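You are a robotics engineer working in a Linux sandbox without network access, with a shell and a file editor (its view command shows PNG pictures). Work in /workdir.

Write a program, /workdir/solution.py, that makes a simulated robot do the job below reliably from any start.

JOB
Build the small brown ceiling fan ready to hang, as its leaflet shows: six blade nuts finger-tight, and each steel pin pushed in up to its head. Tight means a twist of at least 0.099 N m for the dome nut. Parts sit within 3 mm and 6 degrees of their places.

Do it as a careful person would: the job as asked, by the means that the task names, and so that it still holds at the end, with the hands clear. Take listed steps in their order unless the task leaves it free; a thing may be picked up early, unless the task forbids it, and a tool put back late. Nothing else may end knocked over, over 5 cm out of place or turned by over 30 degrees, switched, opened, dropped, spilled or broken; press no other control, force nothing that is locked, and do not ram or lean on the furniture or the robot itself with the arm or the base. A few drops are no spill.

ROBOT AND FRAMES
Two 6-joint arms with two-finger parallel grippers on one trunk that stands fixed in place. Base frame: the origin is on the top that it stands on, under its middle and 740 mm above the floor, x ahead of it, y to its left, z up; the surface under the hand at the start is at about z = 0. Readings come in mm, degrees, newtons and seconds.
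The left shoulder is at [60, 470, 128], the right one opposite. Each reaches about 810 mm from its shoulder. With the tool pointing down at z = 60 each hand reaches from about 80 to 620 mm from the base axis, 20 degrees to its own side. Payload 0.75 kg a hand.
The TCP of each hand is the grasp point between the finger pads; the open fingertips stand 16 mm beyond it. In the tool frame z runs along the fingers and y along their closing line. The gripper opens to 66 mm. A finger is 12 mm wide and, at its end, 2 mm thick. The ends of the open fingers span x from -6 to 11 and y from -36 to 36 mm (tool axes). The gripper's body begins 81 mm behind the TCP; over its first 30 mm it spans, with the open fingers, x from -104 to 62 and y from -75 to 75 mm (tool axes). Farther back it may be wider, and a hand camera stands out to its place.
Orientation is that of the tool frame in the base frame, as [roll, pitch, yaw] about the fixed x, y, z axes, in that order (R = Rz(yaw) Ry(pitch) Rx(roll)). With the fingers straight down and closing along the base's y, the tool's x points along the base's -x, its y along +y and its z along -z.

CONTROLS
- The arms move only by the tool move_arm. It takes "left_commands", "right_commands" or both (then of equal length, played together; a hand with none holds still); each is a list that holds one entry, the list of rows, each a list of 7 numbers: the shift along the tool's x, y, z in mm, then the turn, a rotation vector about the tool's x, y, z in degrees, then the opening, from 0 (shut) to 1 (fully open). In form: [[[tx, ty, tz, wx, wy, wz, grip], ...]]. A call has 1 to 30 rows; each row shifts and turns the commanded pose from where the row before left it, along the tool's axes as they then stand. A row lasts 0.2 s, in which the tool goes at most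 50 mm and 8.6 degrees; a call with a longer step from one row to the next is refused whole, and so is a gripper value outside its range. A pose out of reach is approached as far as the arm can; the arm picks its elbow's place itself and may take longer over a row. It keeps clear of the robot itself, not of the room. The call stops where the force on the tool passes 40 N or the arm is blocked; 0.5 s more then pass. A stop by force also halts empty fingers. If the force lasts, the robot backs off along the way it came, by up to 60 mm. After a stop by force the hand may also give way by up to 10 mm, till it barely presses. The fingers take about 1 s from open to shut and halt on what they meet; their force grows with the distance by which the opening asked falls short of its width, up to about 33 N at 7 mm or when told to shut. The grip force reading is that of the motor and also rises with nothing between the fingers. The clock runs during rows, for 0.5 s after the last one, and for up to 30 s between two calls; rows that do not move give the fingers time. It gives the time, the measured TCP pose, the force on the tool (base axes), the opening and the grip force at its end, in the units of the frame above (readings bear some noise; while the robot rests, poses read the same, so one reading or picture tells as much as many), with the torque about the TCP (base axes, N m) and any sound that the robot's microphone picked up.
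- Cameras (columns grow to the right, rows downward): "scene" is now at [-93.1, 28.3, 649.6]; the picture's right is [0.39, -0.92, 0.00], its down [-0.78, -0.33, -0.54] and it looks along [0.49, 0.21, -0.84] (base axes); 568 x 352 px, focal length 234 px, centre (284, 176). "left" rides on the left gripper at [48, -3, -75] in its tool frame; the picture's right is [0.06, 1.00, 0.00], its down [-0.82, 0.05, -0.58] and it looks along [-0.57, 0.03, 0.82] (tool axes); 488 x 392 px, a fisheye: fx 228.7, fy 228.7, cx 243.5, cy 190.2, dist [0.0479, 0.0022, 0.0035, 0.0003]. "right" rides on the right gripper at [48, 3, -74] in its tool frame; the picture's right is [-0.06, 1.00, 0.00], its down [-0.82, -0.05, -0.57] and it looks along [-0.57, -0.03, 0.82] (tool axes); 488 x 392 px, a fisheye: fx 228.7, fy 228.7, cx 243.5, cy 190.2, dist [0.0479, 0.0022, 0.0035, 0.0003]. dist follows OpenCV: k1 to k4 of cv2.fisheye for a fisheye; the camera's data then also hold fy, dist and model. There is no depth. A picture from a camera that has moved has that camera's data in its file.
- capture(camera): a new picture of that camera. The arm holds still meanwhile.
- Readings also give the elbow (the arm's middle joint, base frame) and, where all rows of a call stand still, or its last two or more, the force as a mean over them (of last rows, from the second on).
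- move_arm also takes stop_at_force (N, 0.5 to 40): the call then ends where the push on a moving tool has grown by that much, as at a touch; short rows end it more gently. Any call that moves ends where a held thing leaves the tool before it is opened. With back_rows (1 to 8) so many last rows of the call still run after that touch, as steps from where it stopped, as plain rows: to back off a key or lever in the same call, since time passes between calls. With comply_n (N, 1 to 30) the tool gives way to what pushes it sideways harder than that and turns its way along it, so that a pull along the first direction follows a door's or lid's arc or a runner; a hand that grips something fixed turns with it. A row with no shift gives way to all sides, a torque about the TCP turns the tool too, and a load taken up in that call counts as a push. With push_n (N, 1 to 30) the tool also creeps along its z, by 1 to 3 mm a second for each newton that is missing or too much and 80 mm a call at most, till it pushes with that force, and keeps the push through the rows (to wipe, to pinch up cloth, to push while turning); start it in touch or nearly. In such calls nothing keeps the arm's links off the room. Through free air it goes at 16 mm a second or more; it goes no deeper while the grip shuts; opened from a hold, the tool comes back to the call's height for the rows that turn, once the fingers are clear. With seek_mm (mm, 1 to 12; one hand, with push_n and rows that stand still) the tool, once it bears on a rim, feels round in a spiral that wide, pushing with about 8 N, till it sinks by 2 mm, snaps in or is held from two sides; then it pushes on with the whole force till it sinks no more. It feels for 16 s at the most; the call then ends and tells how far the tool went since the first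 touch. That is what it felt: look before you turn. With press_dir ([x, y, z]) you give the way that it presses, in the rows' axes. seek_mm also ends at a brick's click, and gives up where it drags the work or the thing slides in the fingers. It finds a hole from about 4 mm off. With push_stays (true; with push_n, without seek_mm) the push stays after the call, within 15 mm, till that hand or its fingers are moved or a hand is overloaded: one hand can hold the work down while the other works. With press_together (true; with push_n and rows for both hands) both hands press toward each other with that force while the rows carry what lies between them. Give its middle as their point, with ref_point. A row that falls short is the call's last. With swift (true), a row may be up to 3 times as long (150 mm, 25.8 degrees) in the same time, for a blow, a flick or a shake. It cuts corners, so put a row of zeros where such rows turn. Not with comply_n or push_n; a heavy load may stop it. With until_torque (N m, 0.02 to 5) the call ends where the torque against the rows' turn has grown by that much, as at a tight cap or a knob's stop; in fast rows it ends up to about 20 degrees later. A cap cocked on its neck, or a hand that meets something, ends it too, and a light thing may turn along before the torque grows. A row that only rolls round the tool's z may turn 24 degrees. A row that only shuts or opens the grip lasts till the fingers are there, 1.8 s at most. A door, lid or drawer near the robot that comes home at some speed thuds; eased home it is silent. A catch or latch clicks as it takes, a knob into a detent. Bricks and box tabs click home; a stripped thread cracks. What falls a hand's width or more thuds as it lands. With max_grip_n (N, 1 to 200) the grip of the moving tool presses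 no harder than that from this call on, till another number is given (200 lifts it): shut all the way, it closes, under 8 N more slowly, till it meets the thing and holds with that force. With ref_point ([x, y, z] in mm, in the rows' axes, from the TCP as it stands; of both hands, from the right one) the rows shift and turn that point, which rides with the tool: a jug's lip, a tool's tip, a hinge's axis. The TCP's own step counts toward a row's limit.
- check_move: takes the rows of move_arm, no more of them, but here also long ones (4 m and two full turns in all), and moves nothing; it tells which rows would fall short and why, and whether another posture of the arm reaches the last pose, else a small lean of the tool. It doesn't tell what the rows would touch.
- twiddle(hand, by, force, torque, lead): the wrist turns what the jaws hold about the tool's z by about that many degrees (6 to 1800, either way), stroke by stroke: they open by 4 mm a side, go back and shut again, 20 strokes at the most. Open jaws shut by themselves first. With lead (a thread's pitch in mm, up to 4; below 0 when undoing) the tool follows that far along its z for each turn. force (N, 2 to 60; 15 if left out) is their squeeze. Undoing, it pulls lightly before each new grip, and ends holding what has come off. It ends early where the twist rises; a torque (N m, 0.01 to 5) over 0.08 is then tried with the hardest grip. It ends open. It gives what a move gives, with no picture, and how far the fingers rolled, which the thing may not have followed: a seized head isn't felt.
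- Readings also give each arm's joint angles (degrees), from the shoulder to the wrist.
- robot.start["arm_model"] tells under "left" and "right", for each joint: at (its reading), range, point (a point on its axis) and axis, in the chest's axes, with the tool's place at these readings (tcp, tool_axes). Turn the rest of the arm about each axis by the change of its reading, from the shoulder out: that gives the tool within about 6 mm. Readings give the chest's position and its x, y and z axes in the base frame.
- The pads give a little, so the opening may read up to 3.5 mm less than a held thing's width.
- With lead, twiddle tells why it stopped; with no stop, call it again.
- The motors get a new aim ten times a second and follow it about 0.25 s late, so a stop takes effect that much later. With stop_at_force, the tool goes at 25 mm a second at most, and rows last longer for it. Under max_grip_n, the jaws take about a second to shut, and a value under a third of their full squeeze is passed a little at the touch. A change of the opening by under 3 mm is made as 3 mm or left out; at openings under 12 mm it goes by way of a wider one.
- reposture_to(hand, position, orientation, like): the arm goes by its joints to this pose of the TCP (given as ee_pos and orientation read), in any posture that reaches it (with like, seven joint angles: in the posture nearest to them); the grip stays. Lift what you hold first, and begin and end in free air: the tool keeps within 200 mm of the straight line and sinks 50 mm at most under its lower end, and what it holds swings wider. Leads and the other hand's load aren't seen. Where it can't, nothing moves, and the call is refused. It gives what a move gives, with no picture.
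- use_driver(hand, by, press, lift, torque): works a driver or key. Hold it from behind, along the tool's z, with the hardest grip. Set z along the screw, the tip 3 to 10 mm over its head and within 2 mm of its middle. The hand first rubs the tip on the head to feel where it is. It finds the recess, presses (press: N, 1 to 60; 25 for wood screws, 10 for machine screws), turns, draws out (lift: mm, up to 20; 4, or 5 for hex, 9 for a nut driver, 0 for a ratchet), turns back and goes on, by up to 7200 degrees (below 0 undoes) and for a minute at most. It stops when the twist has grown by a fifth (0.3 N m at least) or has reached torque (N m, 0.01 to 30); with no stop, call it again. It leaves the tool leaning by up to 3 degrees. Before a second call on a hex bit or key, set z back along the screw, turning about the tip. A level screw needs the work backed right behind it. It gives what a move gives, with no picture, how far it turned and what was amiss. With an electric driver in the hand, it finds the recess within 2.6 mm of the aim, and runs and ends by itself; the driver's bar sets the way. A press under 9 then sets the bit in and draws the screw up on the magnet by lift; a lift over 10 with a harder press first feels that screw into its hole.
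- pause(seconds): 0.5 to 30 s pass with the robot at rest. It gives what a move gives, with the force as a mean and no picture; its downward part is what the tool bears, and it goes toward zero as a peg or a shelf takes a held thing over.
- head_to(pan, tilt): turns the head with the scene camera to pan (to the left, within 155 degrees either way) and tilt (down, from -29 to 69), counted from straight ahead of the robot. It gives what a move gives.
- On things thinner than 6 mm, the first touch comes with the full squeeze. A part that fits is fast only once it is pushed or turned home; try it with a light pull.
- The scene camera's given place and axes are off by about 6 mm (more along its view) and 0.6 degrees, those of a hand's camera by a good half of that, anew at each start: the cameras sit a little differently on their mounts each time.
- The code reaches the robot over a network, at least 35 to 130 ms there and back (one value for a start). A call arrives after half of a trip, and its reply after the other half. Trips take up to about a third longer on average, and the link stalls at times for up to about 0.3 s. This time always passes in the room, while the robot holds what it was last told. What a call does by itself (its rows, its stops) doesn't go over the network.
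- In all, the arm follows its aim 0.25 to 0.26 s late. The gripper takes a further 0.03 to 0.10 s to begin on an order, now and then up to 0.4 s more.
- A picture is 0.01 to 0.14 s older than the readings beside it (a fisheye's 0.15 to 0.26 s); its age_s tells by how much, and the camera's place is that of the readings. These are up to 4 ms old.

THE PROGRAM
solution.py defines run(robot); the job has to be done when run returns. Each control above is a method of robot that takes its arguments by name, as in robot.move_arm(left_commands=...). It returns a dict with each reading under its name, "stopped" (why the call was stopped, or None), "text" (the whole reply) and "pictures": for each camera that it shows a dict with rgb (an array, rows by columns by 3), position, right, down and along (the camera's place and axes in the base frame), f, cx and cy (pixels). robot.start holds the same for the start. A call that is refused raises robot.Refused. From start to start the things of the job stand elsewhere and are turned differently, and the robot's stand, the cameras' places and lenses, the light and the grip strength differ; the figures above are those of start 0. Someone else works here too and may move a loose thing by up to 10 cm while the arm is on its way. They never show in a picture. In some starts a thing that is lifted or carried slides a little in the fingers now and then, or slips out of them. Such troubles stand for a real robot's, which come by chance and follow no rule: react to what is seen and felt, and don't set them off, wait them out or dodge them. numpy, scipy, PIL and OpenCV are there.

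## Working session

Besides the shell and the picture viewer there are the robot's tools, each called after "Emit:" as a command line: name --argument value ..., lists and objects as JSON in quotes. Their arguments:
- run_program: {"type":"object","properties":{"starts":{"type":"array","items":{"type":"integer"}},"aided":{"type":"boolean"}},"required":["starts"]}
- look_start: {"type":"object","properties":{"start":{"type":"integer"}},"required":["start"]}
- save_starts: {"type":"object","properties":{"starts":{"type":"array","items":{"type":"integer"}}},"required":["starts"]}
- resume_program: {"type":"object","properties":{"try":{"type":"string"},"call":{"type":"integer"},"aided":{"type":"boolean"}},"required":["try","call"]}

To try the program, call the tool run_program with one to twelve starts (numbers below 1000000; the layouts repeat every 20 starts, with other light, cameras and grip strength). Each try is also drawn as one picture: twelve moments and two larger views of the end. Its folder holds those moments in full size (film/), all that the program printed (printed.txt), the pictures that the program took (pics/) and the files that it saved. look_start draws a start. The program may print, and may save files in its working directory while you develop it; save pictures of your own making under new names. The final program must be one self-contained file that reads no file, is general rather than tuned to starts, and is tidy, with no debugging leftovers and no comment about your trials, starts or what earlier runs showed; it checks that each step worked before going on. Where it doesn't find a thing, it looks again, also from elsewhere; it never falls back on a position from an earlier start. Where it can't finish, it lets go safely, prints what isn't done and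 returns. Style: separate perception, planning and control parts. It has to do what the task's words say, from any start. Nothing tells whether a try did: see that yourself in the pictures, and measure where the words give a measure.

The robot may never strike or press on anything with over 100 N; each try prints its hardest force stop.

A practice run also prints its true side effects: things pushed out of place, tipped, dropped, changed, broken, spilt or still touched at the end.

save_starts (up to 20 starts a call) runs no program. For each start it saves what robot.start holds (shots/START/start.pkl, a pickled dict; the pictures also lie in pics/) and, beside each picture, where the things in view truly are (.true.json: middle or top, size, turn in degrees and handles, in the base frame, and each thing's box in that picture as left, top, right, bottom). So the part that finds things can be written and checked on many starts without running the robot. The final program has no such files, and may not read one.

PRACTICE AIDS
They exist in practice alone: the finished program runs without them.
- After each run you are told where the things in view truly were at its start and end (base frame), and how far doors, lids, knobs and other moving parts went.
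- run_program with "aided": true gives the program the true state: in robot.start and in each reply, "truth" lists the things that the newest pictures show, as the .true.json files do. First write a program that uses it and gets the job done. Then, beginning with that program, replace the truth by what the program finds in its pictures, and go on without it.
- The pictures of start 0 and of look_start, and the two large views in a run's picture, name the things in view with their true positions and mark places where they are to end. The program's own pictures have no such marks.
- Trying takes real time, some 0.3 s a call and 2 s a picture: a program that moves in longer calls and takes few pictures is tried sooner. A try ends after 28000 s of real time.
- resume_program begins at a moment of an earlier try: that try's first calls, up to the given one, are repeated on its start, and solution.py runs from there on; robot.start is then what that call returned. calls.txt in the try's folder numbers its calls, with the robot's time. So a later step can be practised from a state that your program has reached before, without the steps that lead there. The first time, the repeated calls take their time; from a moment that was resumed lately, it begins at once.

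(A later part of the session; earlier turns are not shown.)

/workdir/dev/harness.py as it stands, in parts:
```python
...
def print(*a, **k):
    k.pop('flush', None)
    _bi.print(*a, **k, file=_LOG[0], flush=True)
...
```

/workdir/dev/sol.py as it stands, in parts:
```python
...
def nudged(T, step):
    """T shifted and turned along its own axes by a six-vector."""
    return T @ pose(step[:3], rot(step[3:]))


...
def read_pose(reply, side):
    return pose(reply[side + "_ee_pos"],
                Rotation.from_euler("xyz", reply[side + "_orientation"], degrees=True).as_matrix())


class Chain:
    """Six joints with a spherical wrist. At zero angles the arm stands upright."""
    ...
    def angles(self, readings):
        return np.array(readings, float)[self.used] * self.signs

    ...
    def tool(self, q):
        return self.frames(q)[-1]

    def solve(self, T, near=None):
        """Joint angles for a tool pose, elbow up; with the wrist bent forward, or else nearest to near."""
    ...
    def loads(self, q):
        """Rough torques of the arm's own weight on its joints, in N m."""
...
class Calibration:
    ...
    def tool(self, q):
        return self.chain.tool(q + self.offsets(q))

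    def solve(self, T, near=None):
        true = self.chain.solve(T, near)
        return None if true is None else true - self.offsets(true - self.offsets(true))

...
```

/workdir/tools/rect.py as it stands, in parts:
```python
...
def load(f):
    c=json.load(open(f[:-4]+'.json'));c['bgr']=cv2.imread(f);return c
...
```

```bash
cd /workdir; cat > dev/t_lag.py <<'P'
exec(open('/workdir/dev/dbg.py').read())
run,a,b=sys.argv[1],int(sys.argv[2]),int(sys.argv[3])
L=pickle.load(open(f'/workdir/runs/{run}/log.pkl','rb')); ch=Chain(L['start'],'left')
def Q(r): return ch.solve(read_pose(r,'left'),ch.angles(r['left_joint angles']))
q=Q(L['start']); cmd=ch.tool(q); aim=q
for n in range(1,b+1):
    name,k,r=L[n]
    if name!='move_arm' or 'left_commands' not in k: continue
    aims=[]
    for row in k['left_commands'][0]: cmd=nudged(cmd,np.array(row[:6])); aim=ch.solve(cmd,aim); aims.append(aim)
    q2=Q(r)
    if r['stopped']: cmd=ch.tool(q2)
    if n>=a: print(n,len(aims),'dq',q2-q,'lag',aim-q2,'loads',ch.loads(q2)[1:5])
    q=q2
P
python dev/t_lag.py 021_start3 36 55; echo; python dev/t_lag.py 021_start8 36 45
```

```text
36 10 dq [-30.14   1.16  15.2  -20.63 -22.04  -1.34] lag [-0.12 -0.07  0.53 -1.17 -0.04  0.31] loads [ 5.87  4.39  0.49 -0.18]
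38 2 dq [ 0.11 -0.02  1.81 -1.56  0.02  1.83] lag [ 0.17 -0.08  0.18 -0.97  0.1   0.44] loads [ 5.79  4.31  0.49 -0.21]
39 4 dq [ 0.28  0.31  0.46 -0.67 -0.28  1.33] lag [-0.02  0.23  0.09 -1.04  0.08  0.49] loads [ 5.8   4.28  0.49 -0.22]
40 5 dq [-0.01  0.25  0.04 -0.75  0.45  0.83] lag [ 0.01  0.22 -0.07 -0.59 -0.19  0.31] loads [ 5.83  4.26  0.49 -0.23]
41 5 dq [ 0.    0.03  0.06  0.06 -0.02 -0.12] lag [-0.   -0.43 -0.09 -0.57 -0.36  0.02] loads [ 5.83  4.26  0.49 -0.23]
42 5 dq [-0.01 -0.01  0.09  0.08 -0.34  0.19] lag [ 0.01 -0.39 -0.12 -0.83 -0.19 -0.01] loads [ 5.82  4.26  0.48 -0.23]
44 2 dq [ 0.01 -0.9  -0.29  1.28 -0.07 -2.24] lag [-0.27 -0.82 -0.77 -0.77 -0.12  0.02] loads [ 5.74  4.31  0.49 -0.21]
45 4 dq [ 0.    0.88  0.26 -0.67 -0.3   1.14] lag [-0.3   0.17  0.01 -1.36 -0.1   0.54] loads [ 5.82  4.26  0.48 -0.22]
46 5 dq [-0.03  0.04  0.   -1.17  0.39  0.71] lag [ 0.03 -0.41 -0.27 -0.45 -0.23  0.4 ] loads [ 5.83  4.26  0.49 -0.23]
47 5 dq [-0.09 -0.01  0.01  0.01 -0.39  0.66] lag [ 0.09 -0.36 -0.28 -0.16  0.34 -0.1 ] loads [ 5.83  4.26  0.48 -0.23]
48 5 dq [-0.05 -0.14  0.02  1.03 -0.39 -1.54] lag [ 0.05  0.16 -0.29 -0.71  0.35  0.24] loads [ 5.82  4.27  0.48 -0.22]
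49 5 dq [-0.01  0.02 -0.04 -0.14  0.16  0.76] lag [ 0.01 -0.42 -0.23 -0.8  -0.03  0.12] loads [ 5.82  4.27  0.48 -0.22]
51 2 dq [ 0.02 -0.31 -0.79  0.64  0.65 -1.56] lag [ 0.18 -1.15 -0.59 -0.65  0.47 -0.03] loads [ 5.82  4.31  0.49 -0.21]
52 4 dq [-0.03  0.47  0.63 -0.88  0.01  1.47] lag [ 0.01  0.16  0.07 -0.87  0.2   0.18] loads [ 5.84  4.26  0.49 -0.22]
53 5 dq [ 0.01  0.06  0.01 -0.09 -0.17  0.35] lag [-0.01 -0.47 -0.27 -0.38 -0.05 -0.28] loads [ 5.85  4.26  0.48 -0.22]
55 4 dq [ 0.15  1.01  0.9  -1.51 -0.31  2.66] lag [ 0.05  0.12  0.46 -0.84  0.09  0.23] loads [ 5.91  4.18  0.47 -0.25]

36 11 dq [-37.99  -2.19   6.1  -10.78 -17.91 -14.62] lag [-0.5  -1.1   0.24 -0.92 -0.38 -0.11] loads [ 5.78  4.41  0.49 -0.17]
38 2 dq [-0.38  0.53  1.05 -2.24 -0.25  2.11] lag [-0.28  0.15  0.22 -0.93  0.11  0.27] loads [ 5.8   4.35  0.49 -0.2 ]
39 4 dq [-0.    0.8   0.32 -0.61 -0.46  1.27] lag [-0.01  0.03  0.47 -1.16 -0.03  0.5 ] loads [ 5.87  4.3   0.48 -0.21]
40 5 dq [-0.   -0.04  0.05  0.06  0.15  0.11] lag [-0.39 -0.1  -0.03 -0.3  -0.32 -0.46] loads [ 5.86  4.3   0.48 -0.21]
41 5 dq [-0.16 -0.23  0.03  0.46 -0.4  -0.87] lag [-0.23 -0.02 -0.02 -0.53 -0.2  -0.01] loads [ 5.84  4.31  0.48 -0.2 ]
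42 5 dq [-0.13 -0.25 -0.02  0.39 -0.13 -0.36] lag [-0.26  0.07  0.04 -0.73 -0.35  0.11] loads [ 5.82  4.32  0.48 -0.2 ]
43 5 dq [-0.26  0.05  0.03  0.02 -0.47 -0.14] lag [-0.13 -0.59 -0.02 -0.8  -0.18  0.29] loads [ 5.82  4.32  0.47 -0.2 ]
45 4 dq [ 0.04  1.11  0.89 -1.66 -0.53  2.51] lag [-0.27  0.19  0.34 -0.83 -0.08  0.34] loads [ 5.9   4.24  0.46 -0.22]
```

```bash
cd /workdir
ls shots | tr '\n' ' '; ls shots/3 shots/3/pics; python - <<'P'
import json
d=json.load(open('/workdir/shots/3/pics/000_scene.true.json')); print(json.dumps(d)[:1200])
import pickle,glob
L=pickle.load(open('/workdir/runs/021_start3/log.pkl','rb')); print([(t['name'],t['centre'],t['yaw']) for t in L['start']['truth']])
P
grep -h "stopped\|move_arm:" runs/01[4-8]*/log.txt runs/020*/log.txt 2>/dev/null | cut -c1-260 | sed 's/#[0-9]* //' | sort | uniq -c | sort -rn | head -12
```

```text
0 1 10 11 12 13 14 15 16 17 18 19 2 3 4 5 6 7 8 9 shots/3:
pics
start.pkl

shots/3/pics:
000_left.json
000_left.png
000_left.true.json
000_right.json
000_right.png
000_right.true.json
000_scene.json
000_scene.png
000_scene.true.json
{"time_s": 0.0, "things": [{"name": "short fan blade", "centre": [389.0, -6.0, 8.0], "size": [244.0, 80.0, 16.0], "yaw": 4.0, "tilt": 0, "foot_top_z": [0.0, 16.0], "box": [293, 156, 320, 224]}, {"name": "short fan blade", "centre": [370.0, -112.0, 8.0], "size": [244.0, 80.0, 16.0], "yaw": 0.0, "tilt": 0, "foot_top_z": [0.0, 16.0], "box": [328, 163, 357, 235]}, {"name": "short fan blade", "centre": [259.0, -248.0, 8.0], "size": [244.0, 80.0, 16.0], "yaw": -19.0, "tilt": 0, "foot_top_z": [0.0, 16.0], "box": [372, 196, 416, 283]}, {"name": "down rod", "centre": [385.0, 490.0, 105.0], "size": [28.0, 28.0, 190.0], "yaw": -90.0, "tilt": 0, "foot_top_z": [10.0, 200.0], "box": [110, 127, 150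, 179]}, {"name": "steel pin", "centre": [440.0, 410.0, 15.0], "size": [13.0, 13.0, 48.0], "yaw": -177.0, "tilt": 90, "foot_top_z": [8.0, 21.0], "box": [168, 161, 184, 165]}, {"name": "bell canopy", "centre": [183.0, 267.0, 33.0], "size": [90.0, 90.0, 66.0], "yaw": -96.0, "tilt": 0, "foot_top_z": [0.0, 66.0], "box": [179, 226, 215, 262]}, {"name": "trim ring", "centre": [378.0, 256.0, 6.0], "size": [36.0, 36.0, 12.0], "yaw": -91.0, "tilt": 0, "foot_top_z": [0.0, 12.0], "box": [213, 178, 219, 189]}, {"na
[('short fan blade', [389.0, -6.0, 8.0], 4.0), ('short fan blade', [370.0, -112.0, 8.0], 0.0), ('short fan blade', [259.0, -248.0, 8.0], -19.0), ('down rod', [385.0, 490.0, 105.0], -90.0), ('steel pin', [440.0, 410.0, 15.0], -177.0), ('bell canopy', [183.0, 267.0, 33.0], -96.0), ('trim ring', [378.0, 256.0, 6.0], -91.0), ('cup canopy', [297.0, 397.0, 27.0], -100.0), ('shackle', [384.0, 418.0, 31.0], -75.0), ('steel pin', [480.0, 410.0, 15.0], -3.0), ('rubber reel', [430.0, 335.0, 23.0], 0.0), ('steel pin', [520.0, 410.0, 15.0], -177.0), ('dome nut', [388.0, 365.0, 8.0], -109.0), ('dome nut', [499.0, 325.0, 8.0], -104.0), ('dome nut', [501.0, 261.0, 8.0], -100.0), ('dome nut', [451.0, 140.0, 8.0], -123.0)]
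```

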